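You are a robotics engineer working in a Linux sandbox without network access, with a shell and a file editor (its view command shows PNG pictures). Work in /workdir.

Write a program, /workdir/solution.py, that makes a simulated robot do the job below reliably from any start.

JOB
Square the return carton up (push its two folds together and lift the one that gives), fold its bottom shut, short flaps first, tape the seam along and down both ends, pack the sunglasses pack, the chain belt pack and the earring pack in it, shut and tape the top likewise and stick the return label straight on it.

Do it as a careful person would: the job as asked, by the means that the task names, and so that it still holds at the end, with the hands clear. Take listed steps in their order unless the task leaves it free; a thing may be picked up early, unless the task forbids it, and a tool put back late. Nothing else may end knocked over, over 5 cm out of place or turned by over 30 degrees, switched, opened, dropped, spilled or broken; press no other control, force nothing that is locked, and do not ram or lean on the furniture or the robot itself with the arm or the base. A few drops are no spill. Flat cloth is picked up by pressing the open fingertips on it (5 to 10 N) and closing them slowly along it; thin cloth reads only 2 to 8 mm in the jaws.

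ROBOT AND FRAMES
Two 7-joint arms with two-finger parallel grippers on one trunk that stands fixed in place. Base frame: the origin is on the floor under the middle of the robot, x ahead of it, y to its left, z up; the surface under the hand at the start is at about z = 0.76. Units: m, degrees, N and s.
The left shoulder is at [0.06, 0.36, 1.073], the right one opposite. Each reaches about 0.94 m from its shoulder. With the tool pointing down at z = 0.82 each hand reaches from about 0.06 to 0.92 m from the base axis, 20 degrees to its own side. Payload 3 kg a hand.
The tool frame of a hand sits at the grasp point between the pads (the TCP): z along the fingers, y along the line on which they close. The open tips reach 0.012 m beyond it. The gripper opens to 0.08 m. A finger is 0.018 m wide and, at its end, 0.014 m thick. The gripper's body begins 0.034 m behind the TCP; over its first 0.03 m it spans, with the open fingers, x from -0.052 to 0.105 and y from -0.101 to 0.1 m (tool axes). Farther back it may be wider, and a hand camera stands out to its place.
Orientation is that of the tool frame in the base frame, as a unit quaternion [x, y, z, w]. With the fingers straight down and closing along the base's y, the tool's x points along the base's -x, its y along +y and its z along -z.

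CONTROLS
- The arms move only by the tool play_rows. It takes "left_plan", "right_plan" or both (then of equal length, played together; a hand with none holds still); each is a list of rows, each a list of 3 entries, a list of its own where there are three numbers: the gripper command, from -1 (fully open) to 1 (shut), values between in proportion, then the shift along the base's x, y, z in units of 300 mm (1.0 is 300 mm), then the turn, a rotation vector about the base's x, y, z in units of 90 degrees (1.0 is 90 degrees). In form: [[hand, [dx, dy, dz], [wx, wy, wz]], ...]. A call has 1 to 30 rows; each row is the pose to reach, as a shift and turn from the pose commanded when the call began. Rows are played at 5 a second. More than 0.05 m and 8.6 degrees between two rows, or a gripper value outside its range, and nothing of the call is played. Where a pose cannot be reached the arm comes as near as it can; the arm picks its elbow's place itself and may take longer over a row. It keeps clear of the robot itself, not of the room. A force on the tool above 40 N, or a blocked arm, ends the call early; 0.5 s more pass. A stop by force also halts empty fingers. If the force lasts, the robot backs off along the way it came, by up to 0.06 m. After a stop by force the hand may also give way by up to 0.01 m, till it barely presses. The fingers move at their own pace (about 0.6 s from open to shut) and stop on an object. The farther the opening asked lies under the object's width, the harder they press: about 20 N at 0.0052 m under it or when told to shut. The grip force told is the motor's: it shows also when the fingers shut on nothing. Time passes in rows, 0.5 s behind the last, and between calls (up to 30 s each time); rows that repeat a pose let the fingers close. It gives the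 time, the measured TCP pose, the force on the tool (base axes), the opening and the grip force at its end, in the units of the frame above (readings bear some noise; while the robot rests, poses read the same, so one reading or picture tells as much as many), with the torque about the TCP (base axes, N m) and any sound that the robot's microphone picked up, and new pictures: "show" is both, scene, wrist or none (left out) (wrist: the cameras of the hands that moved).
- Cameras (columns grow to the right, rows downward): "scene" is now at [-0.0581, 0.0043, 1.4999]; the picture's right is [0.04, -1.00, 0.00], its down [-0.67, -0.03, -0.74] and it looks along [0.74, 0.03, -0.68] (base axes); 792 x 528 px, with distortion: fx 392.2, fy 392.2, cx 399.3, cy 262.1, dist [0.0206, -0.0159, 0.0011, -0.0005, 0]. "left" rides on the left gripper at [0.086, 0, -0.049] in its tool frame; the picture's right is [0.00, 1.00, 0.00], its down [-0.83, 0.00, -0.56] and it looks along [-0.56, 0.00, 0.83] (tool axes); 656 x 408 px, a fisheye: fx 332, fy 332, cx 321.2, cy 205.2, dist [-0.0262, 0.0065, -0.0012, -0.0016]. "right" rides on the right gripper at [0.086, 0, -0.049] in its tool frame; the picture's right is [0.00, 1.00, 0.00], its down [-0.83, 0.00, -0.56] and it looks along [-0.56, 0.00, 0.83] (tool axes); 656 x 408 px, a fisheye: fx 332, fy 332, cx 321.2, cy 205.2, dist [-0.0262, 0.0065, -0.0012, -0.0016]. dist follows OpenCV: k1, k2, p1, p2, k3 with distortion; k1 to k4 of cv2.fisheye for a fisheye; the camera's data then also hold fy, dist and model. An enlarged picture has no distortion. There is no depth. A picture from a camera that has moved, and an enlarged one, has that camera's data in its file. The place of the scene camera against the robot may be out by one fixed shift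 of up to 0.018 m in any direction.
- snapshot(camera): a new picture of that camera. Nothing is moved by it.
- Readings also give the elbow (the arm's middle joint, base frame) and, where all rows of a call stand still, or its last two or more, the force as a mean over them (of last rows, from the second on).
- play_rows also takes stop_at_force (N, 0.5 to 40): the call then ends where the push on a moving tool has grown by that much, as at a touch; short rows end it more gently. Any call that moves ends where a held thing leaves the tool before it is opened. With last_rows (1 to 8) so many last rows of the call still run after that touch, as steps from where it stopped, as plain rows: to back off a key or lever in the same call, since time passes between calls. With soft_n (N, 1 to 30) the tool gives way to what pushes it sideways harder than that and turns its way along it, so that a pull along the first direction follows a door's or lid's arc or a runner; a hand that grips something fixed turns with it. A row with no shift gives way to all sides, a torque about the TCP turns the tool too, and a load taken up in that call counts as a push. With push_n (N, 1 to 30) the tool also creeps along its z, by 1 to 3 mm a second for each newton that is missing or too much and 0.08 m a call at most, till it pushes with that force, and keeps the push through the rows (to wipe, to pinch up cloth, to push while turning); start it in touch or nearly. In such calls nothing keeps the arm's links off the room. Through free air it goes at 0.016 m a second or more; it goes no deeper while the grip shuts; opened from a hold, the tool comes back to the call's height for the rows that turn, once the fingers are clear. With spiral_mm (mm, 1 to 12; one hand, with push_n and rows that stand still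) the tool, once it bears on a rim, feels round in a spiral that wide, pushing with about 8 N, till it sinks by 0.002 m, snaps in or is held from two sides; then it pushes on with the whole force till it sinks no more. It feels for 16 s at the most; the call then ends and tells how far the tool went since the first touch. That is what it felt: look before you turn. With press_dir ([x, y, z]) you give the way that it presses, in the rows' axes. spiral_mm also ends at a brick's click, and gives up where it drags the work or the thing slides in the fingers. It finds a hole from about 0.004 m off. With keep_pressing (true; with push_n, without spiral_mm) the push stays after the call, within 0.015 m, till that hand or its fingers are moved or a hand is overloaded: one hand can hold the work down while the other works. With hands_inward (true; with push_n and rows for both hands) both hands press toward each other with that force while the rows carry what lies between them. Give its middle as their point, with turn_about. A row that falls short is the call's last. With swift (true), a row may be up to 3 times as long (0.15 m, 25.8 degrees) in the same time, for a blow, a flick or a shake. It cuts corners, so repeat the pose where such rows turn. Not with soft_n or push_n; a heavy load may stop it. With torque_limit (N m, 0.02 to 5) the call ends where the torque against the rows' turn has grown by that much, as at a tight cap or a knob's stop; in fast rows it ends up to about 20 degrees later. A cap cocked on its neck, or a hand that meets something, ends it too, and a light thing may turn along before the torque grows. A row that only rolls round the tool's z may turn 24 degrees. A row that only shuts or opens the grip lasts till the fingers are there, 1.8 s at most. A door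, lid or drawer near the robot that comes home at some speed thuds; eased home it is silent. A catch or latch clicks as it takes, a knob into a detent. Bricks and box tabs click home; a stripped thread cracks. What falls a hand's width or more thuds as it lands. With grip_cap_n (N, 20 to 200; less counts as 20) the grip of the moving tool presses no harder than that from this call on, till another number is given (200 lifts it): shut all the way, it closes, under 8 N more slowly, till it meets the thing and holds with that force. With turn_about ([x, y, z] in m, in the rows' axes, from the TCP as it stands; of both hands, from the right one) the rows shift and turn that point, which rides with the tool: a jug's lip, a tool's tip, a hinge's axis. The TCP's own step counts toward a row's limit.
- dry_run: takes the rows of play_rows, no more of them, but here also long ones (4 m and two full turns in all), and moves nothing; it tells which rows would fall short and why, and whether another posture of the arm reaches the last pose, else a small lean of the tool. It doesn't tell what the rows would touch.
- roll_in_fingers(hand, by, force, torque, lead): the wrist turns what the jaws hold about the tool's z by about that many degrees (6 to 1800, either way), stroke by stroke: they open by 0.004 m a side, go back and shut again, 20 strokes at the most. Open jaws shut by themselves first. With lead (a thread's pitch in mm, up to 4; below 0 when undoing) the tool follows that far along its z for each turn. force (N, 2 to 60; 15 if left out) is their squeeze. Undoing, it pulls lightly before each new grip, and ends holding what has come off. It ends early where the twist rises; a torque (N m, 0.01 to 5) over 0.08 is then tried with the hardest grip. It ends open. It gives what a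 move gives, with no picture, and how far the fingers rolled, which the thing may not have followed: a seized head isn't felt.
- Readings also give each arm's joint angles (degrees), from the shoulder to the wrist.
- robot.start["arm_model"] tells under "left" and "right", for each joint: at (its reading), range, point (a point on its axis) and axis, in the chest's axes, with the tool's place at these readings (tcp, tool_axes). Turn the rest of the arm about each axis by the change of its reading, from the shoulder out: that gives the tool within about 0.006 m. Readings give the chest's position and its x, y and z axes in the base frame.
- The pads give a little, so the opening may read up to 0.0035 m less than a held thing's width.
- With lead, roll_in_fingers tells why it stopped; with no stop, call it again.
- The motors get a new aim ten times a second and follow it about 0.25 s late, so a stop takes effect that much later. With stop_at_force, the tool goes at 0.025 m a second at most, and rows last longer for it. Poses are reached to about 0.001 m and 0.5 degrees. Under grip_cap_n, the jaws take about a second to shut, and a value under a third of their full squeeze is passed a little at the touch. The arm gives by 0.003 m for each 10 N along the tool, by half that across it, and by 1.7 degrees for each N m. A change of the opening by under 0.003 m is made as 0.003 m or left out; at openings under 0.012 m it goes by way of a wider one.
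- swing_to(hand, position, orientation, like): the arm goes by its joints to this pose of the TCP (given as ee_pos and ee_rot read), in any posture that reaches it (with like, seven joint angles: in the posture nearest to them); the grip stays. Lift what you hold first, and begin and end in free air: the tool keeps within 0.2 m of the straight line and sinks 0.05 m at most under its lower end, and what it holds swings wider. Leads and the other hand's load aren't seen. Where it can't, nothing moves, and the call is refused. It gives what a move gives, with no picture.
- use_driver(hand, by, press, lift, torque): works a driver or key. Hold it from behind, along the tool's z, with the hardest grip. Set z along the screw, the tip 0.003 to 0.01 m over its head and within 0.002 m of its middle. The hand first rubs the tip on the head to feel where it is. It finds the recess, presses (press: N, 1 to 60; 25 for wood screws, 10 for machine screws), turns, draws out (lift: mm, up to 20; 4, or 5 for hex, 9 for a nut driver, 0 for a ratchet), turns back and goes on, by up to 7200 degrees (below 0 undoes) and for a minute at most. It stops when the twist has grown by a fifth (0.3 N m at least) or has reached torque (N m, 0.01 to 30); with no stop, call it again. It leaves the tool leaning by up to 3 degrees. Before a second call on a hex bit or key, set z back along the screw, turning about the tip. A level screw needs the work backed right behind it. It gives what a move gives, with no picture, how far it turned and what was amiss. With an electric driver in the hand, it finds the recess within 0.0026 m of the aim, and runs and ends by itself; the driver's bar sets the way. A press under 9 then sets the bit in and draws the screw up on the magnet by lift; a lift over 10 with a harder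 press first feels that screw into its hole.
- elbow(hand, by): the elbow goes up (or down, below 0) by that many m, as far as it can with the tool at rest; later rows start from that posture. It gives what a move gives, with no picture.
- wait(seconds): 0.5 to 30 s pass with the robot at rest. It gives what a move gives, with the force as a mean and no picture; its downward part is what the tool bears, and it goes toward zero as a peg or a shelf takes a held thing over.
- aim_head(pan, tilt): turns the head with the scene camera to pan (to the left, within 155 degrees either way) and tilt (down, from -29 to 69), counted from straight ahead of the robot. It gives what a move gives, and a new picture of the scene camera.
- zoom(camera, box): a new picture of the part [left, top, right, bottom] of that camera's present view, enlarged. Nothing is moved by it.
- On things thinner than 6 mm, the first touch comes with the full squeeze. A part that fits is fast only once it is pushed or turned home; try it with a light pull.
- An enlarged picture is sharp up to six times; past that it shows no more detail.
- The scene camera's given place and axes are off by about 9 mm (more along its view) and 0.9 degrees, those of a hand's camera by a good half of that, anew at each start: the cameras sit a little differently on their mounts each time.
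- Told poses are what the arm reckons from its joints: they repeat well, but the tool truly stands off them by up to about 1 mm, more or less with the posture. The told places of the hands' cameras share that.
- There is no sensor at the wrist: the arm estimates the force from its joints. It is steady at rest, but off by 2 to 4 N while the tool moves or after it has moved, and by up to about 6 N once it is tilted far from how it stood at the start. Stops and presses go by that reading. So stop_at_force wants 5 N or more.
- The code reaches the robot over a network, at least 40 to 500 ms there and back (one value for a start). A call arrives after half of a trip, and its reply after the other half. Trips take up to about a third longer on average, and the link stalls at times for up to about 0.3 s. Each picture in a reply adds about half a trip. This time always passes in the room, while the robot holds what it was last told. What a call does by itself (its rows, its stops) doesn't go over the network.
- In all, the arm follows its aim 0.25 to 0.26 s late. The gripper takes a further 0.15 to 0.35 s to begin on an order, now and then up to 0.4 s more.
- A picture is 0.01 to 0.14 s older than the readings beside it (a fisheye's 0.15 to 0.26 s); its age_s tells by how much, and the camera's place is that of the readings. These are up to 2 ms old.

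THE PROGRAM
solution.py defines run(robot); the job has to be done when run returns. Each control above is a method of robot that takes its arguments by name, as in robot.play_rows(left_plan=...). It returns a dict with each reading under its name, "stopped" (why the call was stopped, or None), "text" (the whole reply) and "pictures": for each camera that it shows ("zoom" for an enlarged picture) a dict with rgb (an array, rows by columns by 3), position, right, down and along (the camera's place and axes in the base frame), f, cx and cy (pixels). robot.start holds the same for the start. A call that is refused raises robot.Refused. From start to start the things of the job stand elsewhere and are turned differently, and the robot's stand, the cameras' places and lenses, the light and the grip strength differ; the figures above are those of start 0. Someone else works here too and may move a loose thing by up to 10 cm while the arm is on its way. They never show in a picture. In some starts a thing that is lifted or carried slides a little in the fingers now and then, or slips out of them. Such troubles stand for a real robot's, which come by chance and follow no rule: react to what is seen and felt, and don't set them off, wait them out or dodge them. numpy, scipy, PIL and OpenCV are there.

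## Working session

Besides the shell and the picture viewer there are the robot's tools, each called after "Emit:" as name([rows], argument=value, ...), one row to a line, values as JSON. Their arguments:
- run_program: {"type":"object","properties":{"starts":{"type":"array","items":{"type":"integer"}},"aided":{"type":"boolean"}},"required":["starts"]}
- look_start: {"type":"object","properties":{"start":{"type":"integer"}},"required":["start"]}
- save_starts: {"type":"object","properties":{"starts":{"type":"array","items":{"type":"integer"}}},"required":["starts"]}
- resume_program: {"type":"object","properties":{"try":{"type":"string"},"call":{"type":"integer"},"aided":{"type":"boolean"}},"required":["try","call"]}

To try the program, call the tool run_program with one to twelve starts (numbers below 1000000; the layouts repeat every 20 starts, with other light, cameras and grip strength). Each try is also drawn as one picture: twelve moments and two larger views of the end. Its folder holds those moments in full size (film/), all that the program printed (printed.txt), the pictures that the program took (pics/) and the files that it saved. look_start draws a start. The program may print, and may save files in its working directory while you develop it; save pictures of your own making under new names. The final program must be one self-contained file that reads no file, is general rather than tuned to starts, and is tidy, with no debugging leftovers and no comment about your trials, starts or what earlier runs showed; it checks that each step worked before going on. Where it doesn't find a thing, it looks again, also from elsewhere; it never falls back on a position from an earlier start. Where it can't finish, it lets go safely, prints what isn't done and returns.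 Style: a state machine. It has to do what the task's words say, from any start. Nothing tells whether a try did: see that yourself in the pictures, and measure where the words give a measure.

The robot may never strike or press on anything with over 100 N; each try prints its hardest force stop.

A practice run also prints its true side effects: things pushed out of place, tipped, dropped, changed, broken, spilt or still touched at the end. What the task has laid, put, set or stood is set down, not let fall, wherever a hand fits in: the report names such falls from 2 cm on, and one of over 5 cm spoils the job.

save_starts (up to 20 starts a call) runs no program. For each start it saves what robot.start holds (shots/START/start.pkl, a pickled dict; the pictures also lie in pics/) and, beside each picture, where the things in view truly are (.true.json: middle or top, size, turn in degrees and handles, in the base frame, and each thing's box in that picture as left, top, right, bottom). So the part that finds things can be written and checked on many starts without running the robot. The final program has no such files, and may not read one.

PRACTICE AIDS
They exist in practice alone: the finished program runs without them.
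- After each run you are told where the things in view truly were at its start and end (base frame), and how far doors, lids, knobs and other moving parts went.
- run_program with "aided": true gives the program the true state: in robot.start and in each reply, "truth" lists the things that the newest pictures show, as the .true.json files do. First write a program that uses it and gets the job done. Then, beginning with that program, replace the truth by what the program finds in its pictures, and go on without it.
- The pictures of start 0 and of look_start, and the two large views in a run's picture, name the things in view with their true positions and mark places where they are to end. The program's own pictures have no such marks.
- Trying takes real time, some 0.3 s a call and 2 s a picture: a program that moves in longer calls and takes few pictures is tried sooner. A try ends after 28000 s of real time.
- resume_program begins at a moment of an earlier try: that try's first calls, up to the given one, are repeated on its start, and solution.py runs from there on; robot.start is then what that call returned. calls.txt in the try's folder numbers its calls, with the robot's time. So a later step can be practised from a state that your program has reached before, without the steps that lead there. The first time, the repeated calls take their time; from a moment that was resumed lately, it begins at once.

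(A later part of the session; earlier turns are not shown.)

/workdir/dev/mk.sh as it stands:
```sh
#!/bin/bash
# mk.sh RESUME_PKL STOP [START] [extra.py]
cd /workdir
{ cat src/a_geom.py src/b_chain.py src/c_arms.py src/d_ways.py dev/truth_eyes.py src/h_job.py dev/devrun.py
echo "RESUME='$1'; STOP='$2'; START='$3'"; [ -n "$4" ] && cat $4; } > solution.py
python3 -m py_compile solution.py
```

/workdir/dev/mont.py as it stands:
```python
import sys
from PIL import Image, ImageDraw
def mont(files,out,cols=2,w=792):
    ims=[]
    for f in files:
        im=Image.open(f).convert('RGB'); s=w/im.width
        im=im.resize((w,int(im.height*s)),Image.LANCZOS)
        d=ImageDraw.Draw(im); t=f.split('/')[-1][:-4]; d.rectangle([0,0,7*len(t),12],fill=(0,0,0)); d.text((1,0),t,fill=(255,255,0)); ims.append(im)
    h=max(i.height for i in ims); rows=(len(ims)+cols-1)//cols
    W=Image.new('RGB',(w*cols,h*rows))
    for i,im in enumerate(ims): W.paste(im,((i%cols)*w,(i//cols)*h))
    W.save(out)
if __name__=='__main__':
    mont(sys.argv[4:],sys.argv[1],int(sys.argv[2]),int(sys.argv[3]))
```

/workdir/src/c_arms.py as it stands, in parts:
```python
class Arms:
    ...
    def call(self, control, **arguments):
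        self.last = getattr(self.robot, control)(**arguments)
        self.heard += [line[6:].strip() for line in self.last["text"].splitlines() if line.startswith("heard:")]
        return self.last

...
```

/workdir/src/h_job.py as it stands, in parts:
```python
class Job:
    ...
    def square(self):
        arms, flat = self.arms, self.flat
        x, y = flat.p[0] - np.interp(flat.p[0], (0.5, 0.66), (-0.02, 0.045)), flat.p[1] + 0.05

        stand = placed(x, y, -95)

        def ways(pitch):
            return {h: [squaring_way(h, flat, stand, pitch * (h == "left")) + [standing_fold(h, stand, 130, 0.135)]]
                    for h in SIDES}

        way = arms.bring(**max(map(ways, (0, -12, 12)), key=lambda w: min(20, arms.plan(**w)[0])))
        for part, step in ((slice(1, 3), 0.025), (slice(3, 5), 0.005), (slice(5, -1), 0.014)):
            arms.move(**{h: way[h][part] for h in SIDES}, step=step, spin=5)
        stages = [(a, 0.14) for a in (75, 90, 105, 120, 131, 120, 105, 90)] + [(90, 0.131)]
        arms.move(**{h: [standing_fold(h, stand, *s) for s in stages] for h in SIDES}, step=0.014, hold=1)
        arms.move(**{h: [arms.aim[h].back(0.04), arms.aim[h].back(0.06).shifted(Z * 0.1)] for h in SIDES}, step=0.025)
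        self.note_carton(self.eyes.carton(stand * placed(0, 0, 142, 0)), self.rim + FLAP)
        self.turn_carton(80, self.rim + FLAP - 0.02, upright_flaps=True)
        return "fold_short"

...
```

Emit:
run_program(starts=[4,0], aided=true)

```text
start 4: the program crashed; ended at 29 s after 10 calls; force stops 0; side effects: none; picture: runs/028_start4/film.png
truly, at the start (base frame, m): return carton middle [0.576, -0.169, 0.762], turned -93.0 degrees; sunglasses pack middle [0.717, 0.073, 0.78], turned -89.0 degrees; return carton inside top [0.531, -0.167, 0.843], turned -93.0 degrees; chain belt pack middle [0.533, 0.075, 0.778], turned 137.0 degrees; earring pack middle [0.537, 0.192, 0.774], turned -92.0 degrees; return label middle [0.673, 0.253, 0.835], turned -119.0 degrees; return carton back wall middle [0.567, -0.329, 0.771], turned to 178.0 degrees (shut 90.0, open 0.0); return carton back top flap middle [0.659, -0.334, 0.771], turned to 0.0 degrees (shut 90.0, open 0.0); return carton back bottom flap middle [0.476, -0.324, 0.771], turned to 0.0 degrees (shut 90.0, open 0.0); return carton right bottom flap middle [0.478, -0.354, 0.765], turned to -0.0 degrees (shut 90.0, open 0.0); return carton front top flap middle [0.667, -0.174, 0.762], turned to 0.0 degrees (shut 90.0, open 0.0); return carton left wall middle [0.577, -0.139, 0.768], turned to 2.0 degrees (shut 90.0, open 0.0); blue tape gun middle [0.654, -0.563, 0.789], turned 19.0 degrees; return carton front bottom flap middle [0.484, -0.164, 0.762], turned to 0.0 degrees (shut 90.0, open 0.0); return carton left top flap middle [0.664, -0.144, 0.768], turned to 0.0 degrees (shut 90.0, open 0.0); return carton left bottom flap middle [0.49, -0.135, 0.768], turned to 0.0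 degrees (shut 90.0, open 0.0)
truly, at the end (base frame, m): return carton middle [0.491, -0.138, 0.891], turned -130.0 degrees; sunglasses pack middle [0.717, 0.073, 0.78], turned -89.0 degrees; return carton inside top [0.554, -0.191, 0.936], turned -130.0 degrees; chain belt pack middle [0.533, 0.075, 0.778], turned 137.0 degrees; earring pack middle [0.537, 0.192, 0.774], turned -92.0 degrees; return label middle [0.673, 0.253, 0.835], turned -119.0 degrees; return carton left bottom flap middle [0.621, -0.111, 0.979], turned to 0.0 degrees (shut 90.0, open 0.0); return carton right bottom flap middle [0.476, -0.281, 0.979], turned to -0.0 degrees (shut 90.0, open 0.0); return carton left wall middle [0.621, -0.111, 0.891], turned to 84.7 degrees (shut 90.0, open 0.0); return carton back bottom flap middle [0.606, -0.255, 0.983], turned to 0.0 degrees (shut 90.0, open 0.0); return carton front bottom flap middle [0.491, -0.138, 0.983], turned to 0.0 degrees (shut 90.0, open 0.0); return carton right wall middle [0.476, -0.281, 0.891], turned to 84.7 degrees (shut 90.0, open 0.0); return carton back wall middle [0.606, -0.255, 0.891], turned to 95.3 degrees (shut 90.0, open 0.0); return carton left top flap middle [0.621, -0.111, 0.804], turned to 0.0 degrees (shut 90.0, open 0.0); return carton right top flap middle [0.476, -0.281, 0.804], turned to -0.0 degrees (shut 90.0, open 0.0); return carton back top flap middle [0.606, -0.255, 0.8], turned to -0.0 degrees (shut 90.0, open 0.0)
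truly, parts that move: return carton back wall turns from 90 (shut) to 0 (open) degrees: 178 at the start, 81.4 to 178 on the way, 95.3 at the end; return carton back top flap turns from 90 (shut) to 0 (open) degrees: 0 at the start, 0 to 0 on the way, -0 at the end; return carton back bottom flap turns from 90 (shut) to 0 (open) degrees: 0 at the start, 0 to 0 on the way, 0 at the end; return carton right bottom flap turns from 90 (shut) to 0 (open) degrees: -0 at the start, -0 to -0 on the way, -0 at the end; return carton front top flap turns from 90 (shut) to 0 (open) degrees: 0 at the start, 0 to 0 on the way, 0 at the end; return carton left wall turns from 90 (shut) to 0 (open) degrees: 2 at the start, 2 to 98.6 on the way, 84.7 at the end; return carton front bottom flap turns from 90 (shut) to 0 (open) degrees: 0 at the start, 0 to 0 on the way, 0 at the end; return carton left top flap turns from 90 (shut) to 0 (open) degrees: 0 at the start, 0 to 0 on the way, 0 at the end
95 Bb=0 Bt=-0 Fb=0 Ft=0 LW=85 Lb=0 Lt=0 RW=85 Rb=-0 Rt=-0
Traceback (most recent call last):
  File "solution.py", line 286, in plan
    found = self.postures(h, ways[h]) if h in ways else [(99, 99, None, self.joints(h)[None])]
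            ~~~~~~~~~~~~~^^^^^^^^^^^^
  File "solution.py", line 275, in postures
    track, worst = chain.follow(np.r_[[self.joints(h)], chain.seeds(way[0])], way)
                                       ~~~~~~~~~~~^^^
  File "solution.py", line 221, in joints
    return np.radians(self.last[h + "_joint angles"])
                      ~~~~~~~~~^^^^^^^^^^^^^^^^^^^^^
KeyError: 'left_joint angles'
Traceback (most recent call last):
  File "solution.py", line 902, in run
    try: state = getattr(job, state)()
                 ~~~~~~~~~~~~~~~~~~~^^
  File "solution.py", line 625, in square
    self.turn_carton(80, self.rim + FLAP - 0.02, upright_flaps=True)
    ~~~~~~~~~~~~~~~~^^^^^^^^^^^^^^^^^^^^^^^^^^^^^^^^^^^^^^^^^^^^^^^^
  File "solution.py", line 647, in turn_carton
    way = arms.bring(left=both_rolls(ways["left"])[:1 if abs(out[1]) else 2], right=[ways["right"]])
  File "solution.py", line 300, in bring
    _, choice = self.plan(**ways)
                ~~~~~~~~~^^^^^^^^
  File "solution.py", line 286, in plan
    found = self.postures(h, ways[h]) if h in ways else [(99, 99, None, self.joints(h)[None])]
            ~~~~~~~~~~~~~^^^^^^^^^^^^
  File "solution.py", line 275, in postures
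    track, worst = chain.follow(np.r_[[self.joints(h)], chain.seeds(way[0])], way)
                                       ~~~~~~~~~~~^^^
  File "solution.py", line 221, in joints
    return np.radians(self.last[h + "_joint angles"])
                      ~~~~~~~~~^^^^^^^^^^^^^^^^^^^^^
KeyError: 'left_joint angles'

During handling of the above exception, another exception occurred:

Traceback (most recent call last):
  File "solution.py", line 904, in run
    traceback.print_exc(limit=-3, file=__import__('sys').stdout); DBG('failed'); break
                                                                  ~~~^^^^^^^^^^
  File "solution.py", line 857, in DBG
    print(f"  {tag} t={r['time']}", *(f"| {h[0]} F{f(r[h+'_ft_force'])} o{r[h+'_opening']*1000:.1f}" for h in SIDES), *JOB.arms.heard)
                       ~^^^^^^^^
KeyError: 'time'

start 0: the program crashed; ended at 29 s after 10 calls; force stops 0; side effects: none; picture: runs/028_start0/film.png
truly, at the start (base frame, m): return carton middle [0.703, -0.091, 0.762], turned -103.0 degrees; sunglasses pack middle [0.819, 0.085, 0.78], turned -98.0 degrees; return carton inside top [0.66, -0.081, 0.843], turned -103.0 degrees; chain belt pack middle [0.629, 0.132, 0.778], turned 46.0 degrees; earring pack middle [0.68, 0.278, 0.774], turned 38.0 degrees; return label middle [0.787, 0.259, 0.835], turned -93.0 degrees; return carton back bottom flap middle [0.577, -0.226, 0.771], turned to 0.0 degrees (shut 90.0, open 0.0); return carton right bottom flap middle [0.574, -0.256, 0.765], turned to -0.0 degrees (shut 90.0, open 0.0); return carton back wall middle [0.666, -0.247, 0.771], turned to 178.0 degrees (shut 90.0, open 0.0); return carton front bottom flap middle [0.614, -0.07, 0.762], turned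 to 0.0 degrees (shut 90.0, open 0.0); return carton left bottom flap middle [0.625, -0.042, 0.768], turned to 0.0 degrees (shut 90.0, open 0.0); return carton left wall middle [0.71, -0.062, 0.768], turned to 2.0 degrees (shut 90.0, open 0.0); return carton back top flap middle [0.755, -0.268, 0.771], turned to 0.0 degrees (shut 90.0, open 0.0); return carton front top flap middle [0.792, -0.112, 0.762], turned to 0.0 degrees (shut 90.0, open 0.0); return carton left top flap middle [0.795, -0.082, 0.768], turned to 0.0 degrees (shut 90.0, open 0.0)
truly, at the end (base frame, m): return carton middle [0.566, -0.06, 0.891], turned -130.0 degrees; sunglasses pack middle [0.819, 0.08, 0.78], turned -96.0 degrees; return carton inside top [0.629, -0.113, 0.936], turned -130.0 degrees; chain belt pack middle [0.629, 0.132, 0.778], turned 46.0 degrees; earring pack middle [0.68, 0.278, 0.774], turned 38.0 degrees; return label middle [0.787, 0.259, 0.835], turned -93.0 degrees; return carton left bottom flap middle [0.696, -0.033, 0.979], turned to 0.0 degrees (shut 90.0, open 0.0); return carton right bottom flap middle [0.552, -0.204, 0.979], turned to -0.0 degrees (shut 90.0, open 0.0); return carton back bottom flap middle [0.682, -0.176, 0.983], turned to 0.0 degrees (shut 90.0, open 0.0); return carton left wall middle [0.696, -0.033, 0.891], turned to 84.7 degrees (shut 90.0, open 0.0); return carton right wall middle [0.552, -0.204, 0.891], turned to 84.7 degrees (shut 90.0, open 0.0); return carton front bottom flap middle [0.566, -0.06, 0.983], turned to 0.0 degrees (shut 90.0, open 0.0); return carton back wall middle [0.682, -0.176, 0.891], turned to 95.3 degrees (shut 90.0, open 0.0); return carton left top flap middle [0.696, -0.033, 0.804], turned to 0.0 degrees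 (shut 90.0, open 0.0); return carton right top flap middle [0.552, -0.204, 0.804], turned to -0.0 degrees (shut 90.0, open 0.0); return carton back top flap middle [0.682, -0.176, 0.8], turned to 0.0 degrees (shut 90.0, open 0.0)
truly, parts that move: return carton back bottom flap turns from 90 (shut) to 0 (open) degrees: 0 at the start, 0 to 0 on the way, 0 at the end; return carton right bottom flap turns from 90 (shut) to 0 (open) degrees: -0 at the start, -0 to -0 on the way, -0 at the end; return carton back wall turns from 90 (shut) to 0 (open) degrees: 178 at the start, 80.6 to 178 on the way, 95.3 at the end; return carton front bottom flap turns from 90 (shut) to 0 (open) degrees: 0 at the start, 0 to 0 on the way, 0 at the end; return carton left bottom flap turns from 90 (shut) to 0 (open) degrees: 0 at the start, 0 to 0 on the way, 0 at the end; return carton left wall turns from 90 (shut) to 0 (open) degrees: 2 at the start, 2 to 99.4 on the way, 84.7 at the end; return carton back top flap turns from 90 (shut) to 0 (open) degrees: 0 at the start, 0 to 0 on the way, 0 at the end; return carton front top flap turns from 90 (shut) to 0 (open) degrees: 0 at the start, 0 to 0 on the way, -0 at the end
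=95 Bb=0 Bt=0 Fb=0 Ft=0 LW=85 Lb=0 Lt=0 RW=85 Rb=-0 Rt=-0
Traceback (most recent call last):
  File "solution.py", line 286, in plan
    found = self.postures(h, ways[h]) if h in ways else [(99, 99, None, self.joints(h)[None])]
            ~~~~~~~~~~~~~^^^^^^^^^^^^
  File "solution.py", line 275, in postures
    track, worst = chain.follow(np.r_[[self.joints(h)], chain.seeds(way[0])], way)
                                       ~~~~~~~~~~~^^^
  File "solution.py", line 221, in joints
    return np.radians(self.last[h + "_joint angles"])
                      ~~~~~~~~~^^^^^^^^^^^^^^^^^^^^^
KeyError: 'left_joint angles'
Traceback (most recent call last):
  File "solution.py", line 902, in run
    try: state = getattr(job, state)()
                 ~~~~~~~~~~~~~~~~~~~^^
  File "solution.py", line 625, in square
    self.turn_carton(80, self.rim + FLAP - 0.02, upright_flaps=True)
    ~~~~~~~~~~~~~~~~^^^^^^^^^^^^^^^^^^^^^^^^^^^^^^^^^^^^^^^^^^^^^^^^
  File "solution.py", line 647, in turn_carton
    way = arms.bring(left=both_rolls(ways["left"])[:1 if abs(out[1]) else 2], right=[ways["right"]])
  File "solution.py", line 300, in bring
    _, choice = self.plan(**ways)
                ~~~~~~~~~^^^^^^^^
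  File "solution.py", line 286, in plan
    found = self.postures(h, ways[h]) if h in ways else [(99, 99, None, self.joints(h)[None])]
            ~~~~~~~~~~~~~^^^^^^^^^^^^
  File "solution.py", line 275, in postures
    track, worst = chain.follow(np.r_[[self.joints(h)], chain.seeds(way[0])], way)
                                       ~~~~~~~~~~~^^^
  File "solution.py", line 221, in joints
    return np.radians(self.last[h + "_joint angles"])
                      ~~~~~~~~~^^^^^^^^^^^^^^^^^^^^^
KeyError: 'left_joint angles'

During handling of the above exception, another exception occurred:

Traceback (most recent call last):
  File "solution.py", line 904, in run
    traceback.print_exc(limit=-3, file=__import__('sys').stdout); DBG('failed'); break
                                                                  ~~~^^^^^^^^^^
  File "solution.py", line 857, in DBG
    print(f"  {tag} t={r['time']}", *(f"| {h[0]} F{f(r[h+'_ft_force'])} o{r[h+'_opening']*1000:.1f}" for h in SIDES), *JOB.arms.heard)
                       ~^^^^^^^^
KeyError: 'time'
```

View /workdir/runs/028_start0/film.png

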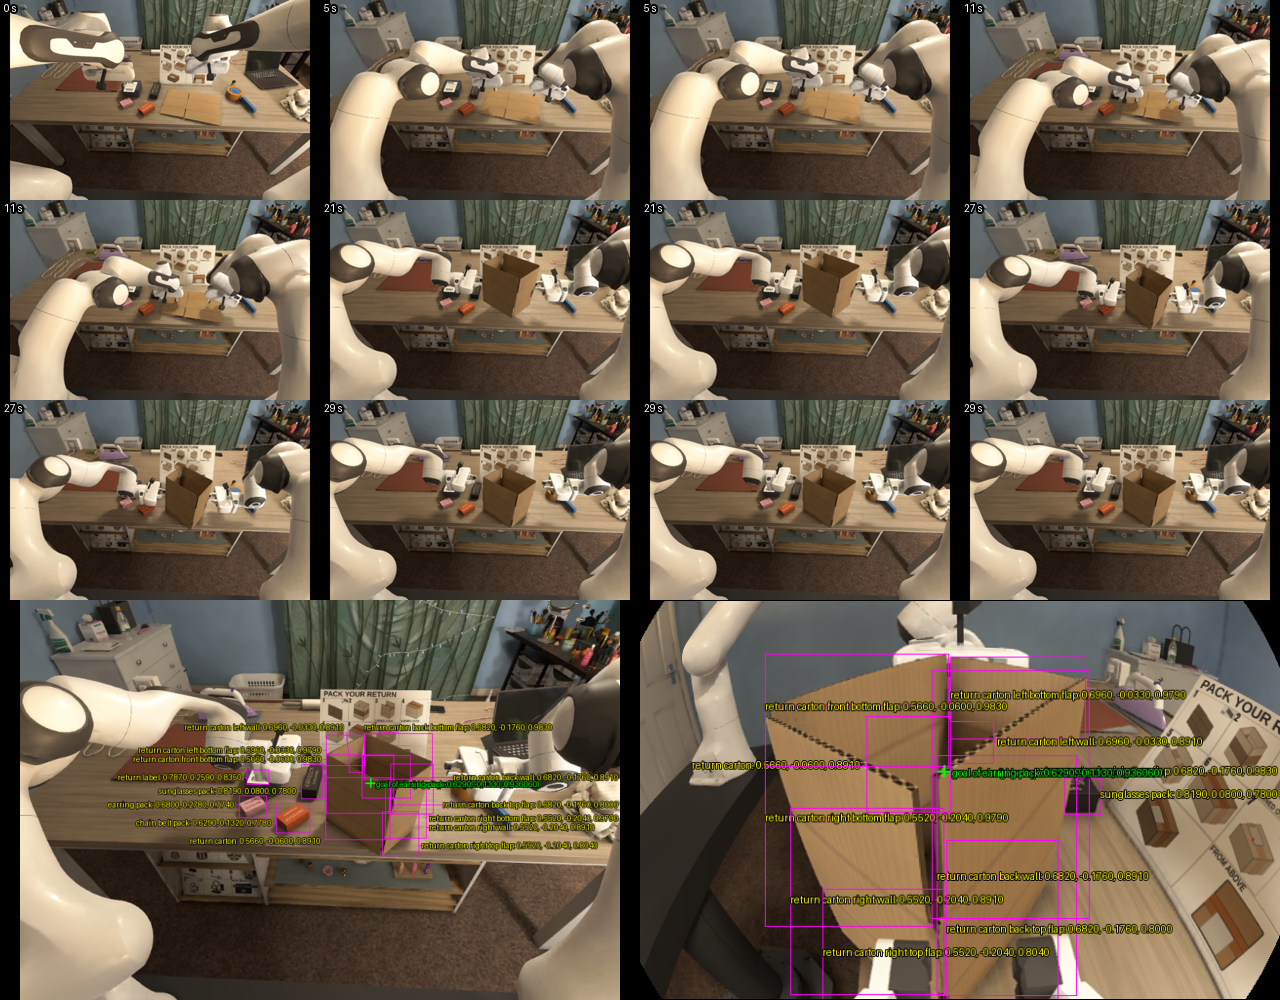

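```bash
cd /workdir; ls -la --time-style=full-iso runs/028_start*/ | head -40; cat runs/028_start0/calls.txt | cut -c1-200; head -5 runs/028_start0/printed.txt; grep -A1 -E "^(90|105|120|135|110|70|50) 90" runs/011_start4/printed.txt | cut -c1-220
```

```text
runs/028_start0/:
total 1576
drwxr-xr-x  4 agent agent    4096 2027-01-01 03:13:19.596686748 +0000 .
drwxr-xr-x 30 agent agent    4096 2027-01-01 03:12:29.616684640 +0000 ..
-rw-r--r--  1 agent agent     184 1970-01-01 00:00:00.000000000 +0000 calls.txt
drwxr-xr-x  2 agent agent    4096 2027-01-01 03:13:19.588686748 +0000 film
-rw-r--r--  1 agent agent 1533314 1970-01-01 00:00:00.000000000 +0000 film.png
drwxr-xr-x  2 agent agent    4096 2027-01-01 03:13:14.066941066 +0000 pics
-rw-r--r--  1 agent agent    2622 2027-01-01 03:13:14.084686516 +0000 printed.txt
-rw-r--r--  1 agent agent   43719 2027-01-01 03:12:29.622473197 +0000 solution.py
-rw-r--r--  1 agent agent    5904 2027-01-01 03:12:30.414528494 +0000 state_0.pkl

runs/028_start4/:
total 1428
drwxr-xr-x  4 agent agent    4096 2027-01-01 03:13:15.688686583 +0000 .
drwxr-xr-x 30 agent agent    4096 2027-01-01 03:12:29.616684640 +0000 ..
-rw-r--r--  1 agent agent     184 1970-01-01 00:00:00.000000000 +0000 calls.txt
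drwxr-xr-x  2 agent agent    4096 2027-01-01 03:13:15.684686583 +0000 film
-rw-r--r--  1 agent agent 1384410 1970-01-01 00:00:00.000000000 +0000 film.png
drwxr-xr-x  2 agent agent    4096 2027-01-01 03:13:09.553814388 +0000 pics
-rw-r--r--  1 agent agent    2623 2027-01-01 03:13:09.568686325 +0000 printed.txt
-rw-r--r--  1 agent agent   43719 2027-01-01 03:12:29.622361737 +0000 solution.py
-rw-r--r--  1 agent agent    6072 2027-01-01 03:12:30.411201031 +0000 state_0.pkl
1 3.3 s swing_to
2 5.5 s swing_to
3 6.5 s play_rows
4 8.8 s play_rows
5 11.3 s play_rows
6 16.3 s play_rows
7 21.4 s play_rows
8 26.7 s play_rows
9 28.9 s play_rows
10 29.1 s snapshot
== survey call 0 t=0.0 rt=0
== square call 0 t=0.0 rt=0
    carton [ 0.624 -0.118  0.891] -130.0 90 off [-17.   1.] 3.0 BW=95 Bb=0 Bt=0 Fb=0 Ft=0 LW=85 Lb=0 Lt=0 RW=85 Rb=-0 Rt=-0
Traceback (most recent call last):
  File "solution.py", line 286, in plan
70 90 90 t=32.5 rt=63 | l [0.582 -0.093 0.980] F[1.7 2.4 0.7] o0.0252 | r [0.561 -0.405 0.980] F[-1.9 -2.8 1.3] o0.0254
    ([0.498, -0.191, 0.98], -128.0, 91) BW=95.5 Bb=0.0 Bt=-0.0 Fb=-0.0 LW=84.5 Lb=-0.0 Lt=-0.0 RW=84.5 Rb=-0.0 Rt=-0.0
--
90 90 90 t=37.9 rt=74 | l [0.582 -0.109 0.895] F[0.6 0.9 1.6] o0.0252 | r [0.562 -0.388 0.895] F[-1.6 -2.6 -0.4] o0.0254
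    ([0.49, -0.201, 0.895], -133.0, 90) BW=81.3 Bb=0.0 Bt=-0.0 Fb=-0.0 LW=98.7 Lb=-0.0 Lt=-0.0 RW=98.7 Rb=-0.0 Rt=-0.0
105 90 90 t=40.1 rt=79 | l [0.583 -0.124 0.895] F[-1.2 1.6 1.6] o0.0252 | r [0.562 -0.373 0.895] F[-2.2 -3.5 0.6] o0.0254
    ([0.485, -0.21, 0.893], -138.0, 90) BW=69.0 Bb=0.0 Bt=0.1 Fb=-0.0 LW=111.0 Lb=-0.0 Lt=-0.0 RW=111.0 Rb=-0.0 Rt=-0.0
120 90 90 t=42.3 rt=84 | l [0.584 -0.141 0.895] F[0.1 0.5 1.9] o0.0252 | r [0.560 -0.357 0.895] F[-1.8 -2.4 1.3] o0.0254
    ([0.48, -0.22, 0.893], -143.0, 89) BW=56.4 Bb=0.0 Bt=0.1 Fb=-0.0 LW=123.6 Lb=-0.0 Lt=-0.0 RW=123.6 Rb=-0.0 Rt=-0.0
135 90 90 t=44.5 rt=89 | l [0.587 -0.157 0.895] F[0.9 3.2 1.1] o0.0252 | r [0.557 -0.340 0.895] F[-1.9 -3.7 -0.6] o0.0254
    ([0.478, -0.229, 0.893], -148.0, 89) BW=45.0 Bb=0.0 Bt=0.1 Fb=-0.0 LW=135.0 Lb=-0.0 Lt=-0.0 RW=135.0 Rb=-0.0 Rt=-0.0
110 90 90 t=46.9 rt=94 | l [0.583 -0.130 0.890] F[1.6 0.2 1.7] o0.0252 | r [0.561 -0.368 0.890] F[-2.2 -1.6 1.3] o0.0254
    ([0.484, -0.213, 0.891], -140.0, 90) BW=64.8 Bb=0.0 Bt=0.1 Ft=-0.1 LW=115.2 Lb=-0.0 Lt=-0.0 RW=115.2 Rb=-0.0 Rt=-0.0
90 90 90 t=49.1 rt=99 | l [0.582 -0.109 0.890] F[1.1 -1.1 1.6] o0.0252 | r [0.561 -0.388 0.889] F[-0.8 0.3 0.2] o0.0254
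    ([0.491, -0.2, 0.891], -134.0, 90) BW=80.9 Bb=0.0 Bt=0.1 Ft=-0.1 LW=99.1 Lb=-0.0 Lt=-0.0 RW=99.1 Rb=-0.0 Rt=-0.0
70 90 90 t=51.3 rt=103 | l [0.582 -0.093 0.890] F[1.5 0.2 1.7] o0.0252 | r [0.562 -0.404 0.890] F[-2.1 0.6 0.4] o0.0254
    ([0.494, -0.196, 0.891], -132.0, 90) BW=85.8 Bb=0.0 Bt=0.1 Ft=-0.1 LW=94.2 Lb=-0.0 Lt=-0.0 RW=94.2 Rb=-0.0 Rt=-0.0
50 90 90 t=53.3 rt=106 | l [0.582 -0.084 0.890] F[2.8 0.5 2.0] o0.0252 | r [0.561 -0.413 0.890] F[-1.5 -0.1 0.4] o0.0254
    ([0.494, -0.196, 0.891], -132.0, 90) BW=85.8 Bb=0.0 Bt=0.1 Ft=-0.1 LW=94.2 Lb=-0.0 Lt=-0.0 RW=94.2 Rb=-0.0 Rt=-0.0
```

```bash
cd /workdir; export OMP_NUM_THREADS=1; python3 - <<'E'
p='/workdir/src/c_arms.py'; s=open(p).read()
s=s.replace('''        self.last = getattr(self.robot, control)(**arguments)
''','''        self.last = {**self.last, "stopped": None, **getattr(self.robot, control)(**arguments)}
''')
open(p,'w').write(s)
p='/workdir/src/h_job.py'; s=open(p).read()
s=s.replace("(75, 90, 105, 120, 131, 120, 105, 90)]","(75, 90, 105, 120, 131, 131, 131, 120, 105, 90)]")
open(p,'w').write(s)
E
dev/mk.sh "" flip
```

```text
(no output)
```

Emit:
run_program(starts=[4,0], aided=true)

```text
start 4: the program ran to its end; ended at 240 s after 95 calls; force stops 1, the hardest at 52 N; side effects: return carton back bottom is still touched; return carton front bottom is still touched; picture: runs/029_start4/film.png
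truly, at the start (base frame, m): return carton middle [0.576, -0.169, 0.762], turned -93.0 degrees; sunglasses pack middle [0.717, 0.073, 0.78], turned -89.0 degrees; return carton inside top [0.531, -0.167, 0.843], turned -93.0 degrees; chain belt pack middle [0.533, 0.075, 0.778], turned 137.0 degrees; earring pack middle [0.537, 0.192, 0.774], turned -92.0 degrees; return label middle [0.673, 0.253, 0.835], turned -119.0 degrees; return carton back wall middle [0.567, -0.329, 0.771], turned to 178.0 degrees (shut 90.0, open 0.0); return carton back top flap middle [0.659, -0.334, 0.771], turned to 0.0 degrees (shut 90.0, open 0.0); return carton back bottom flap middle [0.476, -0.324, 0.771], turned to 0.0 degrees (shut 90.0, open 0.0); return carton right bottom flap middle [0.478, -0.354, 0.765], turned to -0.0 degrees (shut 90.0, open 0.0); return carton front top flap middle [0.667, -0.174, 0.762], turned to 0.0 degrees (shut 90.0, open 0.0); return carton left wall middle [0.577, -0.139, 0.768], turned to 2.0 degrees (shut 90.0, open 0.0); blue tape gun middle [0.654, -0.563, 0.789], turned 19.0 degrees; return carton front bottom flap middle [0.484, -0.164, 0.762], turned to 0.0 degrees (shut 90.0, open 0.0); return carton left top flap middle [0.664, -0.144, 0.768], turned to 0.0 degrees (shut 90.0, open 0.0); return carton left bottom flap middle [0.49, -0.135, 0.768], turned to 0.0 degrees (shut 90.0, open 0.0)
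truly, at the end (base frame, m): return carton middle [0.391, -0.13, 0.891], turned -64.0 degrees; sunglasses pack middle [0.717, 0.073, 0.78], turned -89.0 degrees; return carton inside top [0.465, -0.095, 0.936], turned -64.0 degrees; chain belt pack middle [0.525, 0.093, 0.778], turned 119.0 degrees; earring pack middle [0.537, 0.192, 0.774], turned -92.0 degrees; return label middle [0.673, 0.253, 0.835], turned -119.0 degrees; return carton back bottom flap middle [0.509, -0.076, 0.963], turned to 58.4 degrees (shut 90.0, open 0.0); return carton left bottom flap middle [0.434, -0.032, 0.938], turned to 89.6 degrees (shut 90.0, open 0.0); return carton front bottom flap middle [0.428, -0.113, 0.944], turned to 87.9 degrees (shut 90.0, open 0.0); return carton back wall middle [0.54, -0.061, 0.891], turned to 91.0 degrees (shut 90.0, open 0.0); return carton right bottom flap middle [0.497, -0.16, 0.939], turned to 89.5 degrees (shut 90.0, open 0.0); return carton left wall middle [0.417, 0.005, 0.891], turned to 89.0 degrees (shut 90.0, open 0.0); return carton right wall middle [0.514, -0.197, 0.891], turned to 89.0 degrees (shut 90.0, open 0.0); return carton back top flap middle [0.541, -0.06, 0.8], turned to -2.7 degrees (shut 90.0, open 0.0); return carton left top flap middle [0.417, 0.005, 0.804], turned to 0.4 degrees (shut 90.0, open 0.0); return carton front top flap middle [0.393, -0.13, 0.8], turned to 2.6 degrees (shut 90.0, open 0.0)
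truly, parts that move: return carton back wall turns from 90 (shut) to 0 (open) degrees: 178 at the start, 81.6 to 178 on the way, 91 at the end; return carton back top flap turns from 90 (shut) to 0 (open) degrees: 0 at the start, -3.1 to 1 on the way, -2.7 at the end; return carton back bottom flap turns from 90 (shut) to 0 (open) degrees: 0 at the start, 0 to 90.3 on the way, 58.4 at the end; return carton right bottom flap turns from 90 (shut) to 0 (open) degrees: -0 at the start, -0 to 91 on the way, 89.5 at the end; return carton front top flap turns from 90 (shut) to 0 (open) degrees: 0 at the start, 0 to 4.9 on the way, 2.6 at the end; return carton left wall turns from 90 (shut) to 0 (open) degrees: 2 at the start, 2 to 98.4 on the way, 89 at the end; return carton front bottom flap turns from 90 (shut) to 0 (open) degrees: 0 at the start, 0 to 90.3 on the way, 87.9 at the end; return carton left top flap turns from 90 (shut) to 0 (open) degrees: 0 at the start, 0 to 0.4 on the way, 0.4 at the end
48 -0.198  0.891] -132.0 90 off [-15.   1.] 1.0 BW=92 Bb=0 Bt=0 Fb=0 Ft=0 LW=88 Lb=0 Lt=-0 RW=88 Rb=-0 Rt=-0
  clamp t=48.3 | l F[0.3 0.8 -0.1] o69.8 | r F[1.3 -0.2 -0.6] o70.1
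  turned t=51.8 | l F[1.6 4.1 0.1] o69.8 | r F[-0.3 1.2 0.3] o70.1
== fold_short call 20 t=53.5 rt=64
    carton [ 0.551 -0.2    0.891] -101.0 90 off [ 4. -2.] -1.0 BW=92 Bb=1 Bt=-0 Fb=1 Ft=1 LW=88 Lb=54 Lt=-0 RW=88 Rb=55 Rt=-0
== fold_long call 28 t=73.0 rt=84
  held t=92.4 | l F[-0.4 1.6 3.2] o3.4 | r F[-1.0 0.8 5.8] o73.2
  first t=95.5 | l F[-2.4 1.8 2.3] o3.4 | r F[0.0 1.2 2.8] o73.6
  second t=114.8 | l F[-1.9 -0.7 1.2] o3.4 | r F[0.3 0.7 2.4] o3.6
  both t=117.5 | l F[3.4 -0.2 3.8] o3.4 | r F[-1.6 1.5 0.8] o3.4
    carton [ 0.553 -0.201  0.891] -101.0 90 off [ 1. -1.] 0.0 BW=92 Bb=32 Bt=1 Fb=34 Ft=1 LW=88 Lb=88 Lt=-0 RW=88 Rb=88 Rt=-0
  clamp t=133.2 | l F[0.0 5.5 0.9] o70.5 | r F[-1.4 -4.5 0.0] o70.5
  turned t=136.7 | l F[-0.5 5.1 0.2] o70.5 | r F[0.7 -4.5 -0.4] o70.5
== tape call 55 t=138.5 rt=180
    carton [ 0.551 -0.203  0.891] -68.0 90 off [-2. -2.] 0.0 BW=90 Bb=31 Bt=1 Fb=33 Ft=1 LW=90 Lb=85 Lt=-0 RW=88 Rb=85 Rt=-0
  straddle t=153.0 | l F[0.4 -0.3 9.6] o27.9 | r F[0.6 0.5 0.3] o70.5
    gun [0.654, -0.563, 0.789] 19.0 0
  gun t=169.3 | l F[0.2 -0.2 9.9] o27.9 | r F[-0.6 0.3 3.0] o22.0
  wall t=182.4 | l F[0.2 0.8 10.0] o27.9 | r F[-0.1 -4.8 -1.9] o22.0
  leg t=185.4 | l F[0.4 0.6 10.1] o27.9 | r F[-1.0 -3.9 -1.6] o22.0
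  corner t=188.7 | l F[0.6 0.8 9.0] o27.9 | r F[-2.4 0.0 -4.5] o22.0 rip
  top t=193.2 | l F[0.2 0.0 8.5] o27.9 | r F[0.7 -5.8 1.9] o22.0
  tilted t=196.1 | l F[0.9 0.2 7.5] o27.9 | r F[-1.8 -0.2 -2.9] o22.0
  cut t=198.7 | l F[0.6 1.4 8.4] o27.9 | r F[-2.5 -1.7 -2.5] o22.0 snap
  laid t=210.4 | l F[0.2 2.9 9.3] o27.9 | r F[-1.1 -0.3 -4.1] o22.0
Traceback (most recent call last):
  File "solution.py", line 740, in tape
    self.turn_carton(self.box.yaw + 180, top - 0.03)
    ~~~~~~~~~~~~~~~~^^^^^^^^^^^^^^^^^^^^^^^^^^^^^^^^
  File "solution.py", line 648, in turn_carton
    arms.move(**{h: way[h][1:3] for h in SIDES}, step=0.025)
    ~~~~~~~~~^^^^^^^^^^^^^^^^^^^^^^^^^^^^^^^^^^^^^^^^^^^^^^^
  File "solution.py", line 261, in move
    raise Trouble(self.last["stopped"] or f"the {short[0]} hand fell short")
<run_path>.Trouble: stopped in row 4 (left hand): the force on the tool passed its limit at 52 N (the readings are from after the stop); the commanded pose is now the measured one
  failed t=240.1 | l F[1.2 -0.1 5.4] o70.3 | r F[0.1 1.2 -0.3] o69.9 rip

start 0: the program ran to its end; ended at 8 s after 4 calls; force stops 1, the hardest at 40 N; side effects: none; picture: runs/029_start0/film.png
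truly, at the start (base frame, m): return carton middle [0.703, -0.091, 0.762], turned -103.0 degrees; sunglasses pack middle [0.819, 0.085, 0.78], turned -98.0 degrees; return carton inside top [0.66, -0.081, 0.843], turned -103.0 degrees; chain belt pack middle [0.629, 0.132, 0.778], turned 46.0 degrees; earring pack middle [0.68, 0.278, 0.774], turned 38.0 degrees; return label middle [0.787, 0.259, 0.835], turned -93.0 degrees; return carton back bottom flap middle [0.577, -0.226, 0.771], turned to 0.0 degrees (shut 90.0, open 0.0); return carton right bottom flap middle [0.574, -0.256, 0.765], turned to -0.0 degrees (shut 90.0, open 0.0); return carton back wall middle [0.666, -0.247, 0.771], turned to 178.0 degrees (shut 90.0, open 0.0); return carton front bottom flap middle [0.614, -0.07, 0.762], turned to 0.0 degrees (shut 90.0, open 0.0); return carton left bottom flap middle [0.625, -0.042, 0.768], turned to 0.0 degrees (shut 90.0, open 0.0); return carton left wall middle [0.71, -0.062, 0.768], turned to 2.0 degrees (shut 90.0, open 0.0); return carton back top flap middle [0.755, -0.268, 0.771], turned to 0.0 degrees (shut 90.0, open 0.0); return carton front top flap middle [0.792, -0.112, 0.762], turned to 0.0 degrees (shut 90.0, open 0.0); return carton left top flap middle [0.795, -0.082, 0.768], turned to 0.0 degrees (shut 90.0, open 0.0)
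truly, at the end (base frame, m): return carton middle [0.703, -0.091, 0.762], turned -103.0 degrees; sunglasses pack middle [0.819, 0.085, 0.78], turned -98.0 degrees; return carton inside top [0.66, -0.081, 0.843], turned -103.0 degrees; chain belt pack middle [0.629, 0.132, 0.778], turned 46.0 degrees; earring pack middle [0.68, 0.278, 0.774], turned 38.0 degrees; return label middle [0.787, 0.259, 0.835], turned -93.0 degrees; return carton left wall middle [0.71, -0.062, 0.768], turned to 2.0 degrees (shut 90.0, open 0.0); return carton back wall middle [0.666, -0.247, 0.771], turned to 178.0 degrees (shut 90.0, open 0.0); return carton left bottom flap middle [0.625, -0.042, 0.768], turned to 0.0 degrees (shut 90.0, open 0.0); return carton left top flap middle [0.795, -0.082, 0.768], turned to 0.0 degrees (shut 90.0, open 0.0); return carton right bottom flap middle [0.574, -0.256, 0.765], turned to -0.0 degrees (shut 90.0, open 0.0); return carton back top flap middle [0.755, -0.268, 0.771], turned to 0.0 degrees (shut 90.0, open 0.0); return carton front bottom flap middle [0.614, -0.07, 0.762], turned to 0.0 degrees (shut 90.0, open 0.0); return carton back bottom flap middle [0.577, -0.226, 0.771], turned to 0.0 degrees (shut 90.0, open 0.0); return carton front top flap middle [0.792, -0.112, 0.762], turned to 0.0 degrees (shut 90.0, open 0.0); blue tape gun middle [0.763, -0.501, 0.789], turned 15.0 degrees
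truly, parts that move: return carton back bottom flap turns from 90 (shut) to 0 (open) degrees: 0 at the start, 0 to 0 on the way, 0 at the end; return carton right bottom flap turns from 90 (shut) to 0 (open) degrees: -0 at the start, -0 to -0 on the way, -0 at the end; return carton back wall turns from 90 (shut) to 0 (open) degrees: 178 at the start, 178 to 178 on the way, 178 at the end; return carton front bottom flap turns from 90 (shut) to 0 (open) degrees: 0 at the start, 0 to 0 on the way, 0 at the end; return carton left bottom flap turns from 90 (shut) to 0 (open) degrees: 0 at the start, 0 to 0 on the way, 0 at the end; return carton left wall turns from 90 (shut) to 0 (open) degrees: 2 at the start, 2 to 2 on the way, 2 at the end; return carton back top flap turns from 90 (shut) to 0 (open) degrees: 0 at the start, 0 to 0 on the way, 0 at the end; return carton front top flap turns from 90 (shut) to 0 (open) degrees: 0 at the start, 0 to 0 on the way, 0 at the end
== survey call 0 t=0.0 rt=0
== square call 0 t=0.0 rt=0
Traceback (most recent call last):
  File "solution.py", line 902, in run
    try: state = getattr(job, state)()
                 ~~~~~~~~~~~~~~~~~~~^^
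  File "solution.py", line 620, in square
    arms.move(**{h: way[h][part] for h in SIDES}, step=step, spin=5)
    ~~~~~~~~~^^^^^^^^^^^^^^^^^^^^^^^^^^^^^^^^^^^^^^^^^^^^^^^^^^^^^^^
  File "solution.py", line 261, in move
    raise Trouble(self.last["stopped"] or f"the {short[0]} hand fell short")
<run_path>.Trouble: stopped in row 4 (left hand): the force on the tool passed its limit at 40 N (the readings are from after the stop); the commanded pose is now the measured one
  failed t=8.3 | l F[0.1 0.3 2.9] o80.0 | r F[0.0 2.0 1.7] o80.0
```

```bash
cd /workdir; ls runs/029_start4/film runs/029_start4/pics | head -40; tail -22 runs/029_start4/calls.txt; python3 dev/mont.py /tmp/m.png 2 792 runs/029_start4/film/{08,09,10,11}*; cat dev/dbg.py; cat dev/e13.py
```

```text
runs/029_start4/film:
00_0s.png
01_16s.png
02_29s.png
03_54s.png
04_73s.png
05_92s.png
06_112s.png
07_128s.png
08_147s.png
09_182s.png
10_216s.png
11_240s.png

runs/029_start4/pics:
000_left.json
000_left.png
000_right.json
000_right.png
000_scene.json
000_scene.png
015_scene.json
015_scene.png
039_scene.json
039_scene.png
066_scene.json
066_scene.png
076_scene.json
076_scene.png
083_scene.json
083_scene.png
74 182.4 s play_rows
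75 185.4 s play_rows
76 188.7 s play_rows
77 193.2 s play_rows
78 196.1 s play_rows
79 198.7 s play_rows
80 201.6 s swing_to
81 203.6 s swing_to
82 205.6 s swing_to
83 206.8 s play_rows
84 208.5 s play_rows
85 210.4 s play_rows
86 212.6 s play_rows
87 214.3 s play_rows
88 216.0 s play_rows
89 218.6 s swing_to
90 223.2 s swing_to
91 227.7 s swing_to
92 230.2 s swing_to
93 236.3 s swing_to
94 238.3 s play_rows
95 240.1 s play_rows

import time as _time
_T0 = _time.time()
def tr(r):
    return {t['name'].replace('return carton ', ''): t for t in r.get('truth') or []}
def rep(A, tag, r=None):
    r = r or A.last
    f = lambda v, n=3: '[' + ' '.join(f'{a:.{n}f}' for a in v) + ']'
    s = f"{tag} t={r['time']} rt={_time.time()-_T0:.0f}"
    for h in SIDES:
        s += f" | {h[0]} {f(r[h+'_ee_pos'])} F{f(r[h+'_ft_force'],1)} o{r[h+'_opening']:.4f}"
    if r['stopped']: s += ' STOP ' + str(r['stopped'])
    ex = [l for l in r['text'].split('\n') if not l.startswith(('time', 'left_', 'right_', 'chest', 'head', 'left joints', 'right joints', 'stops so', 'stopped in'))]
    print(s, *ex)
def angles(robot, cam='scene'):
    r = robot.snapshot(camera=cam)
    T = tr(r)
    c = T.get('return carton')
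    print('    ', c and (c['centre'], c['yaw'], c['tilt']), {k.replace(' flap','').replace('bottom','b').replace('top','t'): t['now'] for k, t in T.items() if 'now' in t})
    return T
def rep1(A, tag):
    r = A.last
    f = lambda v, n=3: '[' + ' '.join(f'{a:.{n}f}' for a in v) + ']'
    print(tag, *(f"{h[0]} F{f(r[h+'_ft_force'],1)}" for h in SIDES), r['stopped'] or '')
def ang(robot, tag='', cam='scene', keys=None):
    r = robot.snapshot(camera=cam)
    T = tr(r)
    c = T.get('return carton')
    d = {k.replace(' flap','').replace('bottom','b').replace('top','t').replace(' wall','W').replace('left','L').replace('right','R').replace('front','F').replace('back','B').replace(' ',''): t['now'] for k, t in T.items() if 'now' in t}
    print('  ', tag, c and (c['centre'], c['yaw'], c['tilt']), ' '.join(f'{k}={d[k]}' for k in sorted(d)))
    return T
def look_pose(cam,target,up):
    a=unit(np.array(target)-np.array(cam))
    d=-np.array(up,float); d=unit(d-a*(d@a)); r=np.cross(d,a)
    C=np.stack([r,d,a],1)
    Ct=np.array([[0,1,0],[-0.827,0,-0.5622],[-0.5622,0,0.827]]).T
    R=C@Ct.T
    return Pose(np.array(cam)-R@np.array([0.086,0,-0.049]),R)
def zoom_at(robot, cam, P, half, pic=None):
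    pic = pic or robot.snapshot(camera=cam)['pictures'][cam]
    c = np.array([pic['right'], pic['down'], pic['along']]) @ (np.array(P) - pic['position'])
    if pic.get('model') == 'fisheye':
        th = math.atan2(math.hypot(c[0], c[1]), c[2]); k = th / max(1e-9, math.hypot(c[0], c[1]))
    else: k = 1 / c[2]
    u, v = pic['cx'] + pic['f'] * k * c[0], pic['cy'] + pic['f'] * k * c[1]
    s = half / np.linalg.norm(c) * pic['f']
    H, W = pic['rgb'].shape[:2]
    box = [int(max(0, u - s)), int(max(0, v - s * .66)), int(min(W, u + s)), int(min(H, v + s * .66))]
    return robot.zoom(camera=cam, box=box)
def run(robot):
    A=Arms(robot); C=CH()
    A.gap['left']=0.028; A.gap['right']=0.045
    P=np.array([0.55,-0.188,TABLE]); u=-Y; m=Y; TOP=0.1865
    A.move(left=A.aim['left'].shifted(-Z*0.004),hold=2); rep(A,'press')
    G=Pose([0.654,-0.563,0.789],turn(Z,19))
    go(A,C,'right',[(G*HG).shifted(Z*0.12),G*HG])
    A.move(right=[(G*HG).shifted(Z*0.03),G*HG],step=0.015,hold=2); rep(A,'at')
    A.move(grip={'right':0},hold=5); rep(A,'grip')
    A.move(right=A.aim['right'].shifted(Z*0.2),step=0.02,hold=3); rep(A,'lift'); gun_true(robot,A)
    E=P+u*(0.11+CARD)+Z*TOP
    def g(out,up,al): return gun_c(E+u*(RR+out)+Z*up,m,al)*HG
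    print(C['right'].posture([A.aim['right'],g(0.05,-0.05,-55),g(-0.1,RR,0)]))
    A.move(right=[g(0.06,0.0,-55),g(0.02,-0.05,-55)],step=0.03,spin=6,hold=2,show='both'); rep(A,'near'); print(A.last['right_joint angles']); gun_true(robot,A)
    F0=A.force('right')
    for d in (0.01,0.006,0.003,0,-0.003,-0.006,-0.009):
        A.move(right=g(d,-0.05,-55),step=0.005,hold=2); rep(A,f'press {d}')
        if (A.force('right')-F0)@u>5: break
    see=lambda: zoom_at(robot,'scene',E,0.15)
    see(); ang(robot)
    for up in (-0.035,-0.02,-0.005):
        A.move(right=g(d,up,-55),step=0.005,hold=2); rep(A,f'up {up}')
    see(); ang(robot)
    c=lambda a,al: g((RR+d)*math.cos(math.radians(a))-RR,(RR-0.003)*math.sin(math.radians(a)),al)
    A.move(right=[c(0,-55),c(30,-45),c(60,-35),c(90,-25)],step=0.005,spin=4,hold=2); rep(A,'corner'); see(); ang(robot)
    for s in (0.02,0.05,0.08):
        A.move(right=g(-RR-s,RR-0.003,-25),step=0.006,hold=2,show='both'); rep(A,f'top {s}')
    see(); ang(robot); gun_true(robot,A)
```

```bash
cd /workdir; python3 dev/mont.py /tmp/m.png 2 792 runs/029_start4/film/{08,09,10,11}*; grep -E "^(press|up|corner|top|near)" runs/023_start4/printed.txt | cut -c1-250
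```

```text
press t=213.6 rt=94 | l [0.551 -0.129 0.958] F[0.2 0.1 13.0] o0.0289 | r [0.592 -0.457 1.101] F[-3.0 -0.5 0.7] o0.0454
near t=233.0 rt=128 | l [0.551 -0.130 0.958] F[0.4 -0.8 11.5] o0.0289 | r [0.553 -0.506 0.976] F[-1.9 -0.6 -2.0] o0.0220
press 0.01 t=235.8 rt=135 | l [0.551 -0.130 0.958] F[0.4 -0.9 11.7] o0.0289 | r [0.553 -0.496 0.977] F[-0.9 -1.1 -3.5] o0.0220
press 0.006 t=237.4 rt=138 | l [0.551 -0.130 0.958] F[0.2 -0.8 11.9] o0.0289 | r [0.553 -0.492 0.977] F[-1.2 -0.2 -2.0] o0.0220
press 0.003 t=238.9 rt=142 | l [0.551 -0.130 0.958] F[0.2 -0.8 11.8] o0.0289 | r [0.553 -0.489 0.976] F[-0.8 -0.5 -2.5] o0.0220
press 0 t=240.4 rt=145 | l [0.551 -0.130 0.958] F[0.4 -0.9 11.6] o0.0289 | r [0.553 -0.487 0.977] F[-0.7 -2.6 -3.1] o0.0220
press -0.003 t=242.0 rt=148 | l [0.551 -0.130 0.958] F[0.2 -0.9 11.6] o0.0289 | r [0.553 -0.485 0.976] F[-0.8 -5.5 -2.8] o0.0220 heard: rip
press -0.006 t=243.5 rt=152 | l [0.551 -0.130 0.958] F[0.4 -0.9 11.6] o0.0289 | r [0.552 -0.483 0.977] F[-0.5 -6.3 -2.5] o0.0220
up -0.035 t=247.4 rt=161 | l [0.551 -0.130 0.958] F[0.1 -0.9 11.8] o0.0289 | r [0.552 -0.482 0.991] F[-1.2 -2.7 -4.3] o0.0220 heard: rip
up -0.02 t=249.3 rt=165 | l [0.551 -0.130 0.958] F[0.2 -0.8 11.7] o0.0289 | r [0.552 -0.483 1.006] F[-0.6 -4.0 -3.4] o0.0220
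up -0.005 t=251.3 rt=168 | l [0.551 -0.130 0.958] F[0.4 -0.9 11.7] o0.0289 | r [0.552 -0.482 1.021] F[-0.2 -3.7 -3.9] o0.0220
corner t=259.6 rt=184 | l [0.551 -0.130 0.958] F[0.7 -0.7 11.5] o0.0289 | r [0.553 -0.411 1.112] F[-1.4 -0.2 -4.6] o0.0220 heard: rip
top 0.02 t=263.7 rt=195 | l [0.551 -0.129 0.958] F[0.5 -0.9 11.7] o0.0289 | r [0.553 -0.391 1.112] F[-1.1 -0.1 -0.9] o0.0220
top 0.05 t=266.5 rt=201 | l [0.551 -0.130 0.958] F[0.8 -0.7 11.5] o0.0289 | r [0.552 -0.361 1.112] F[-1.5 0.2 -0.4] o0.0220 heard: rip
top 0.08 t=269.3 rt=206 | l [0.551 -0.130 0.958] F[0.6 -0.9 11.6] o0.0289 | r [0.552 -0.331 1.112] F[-1.8 -0.8 0.5] o0.0220 heard: rip
```

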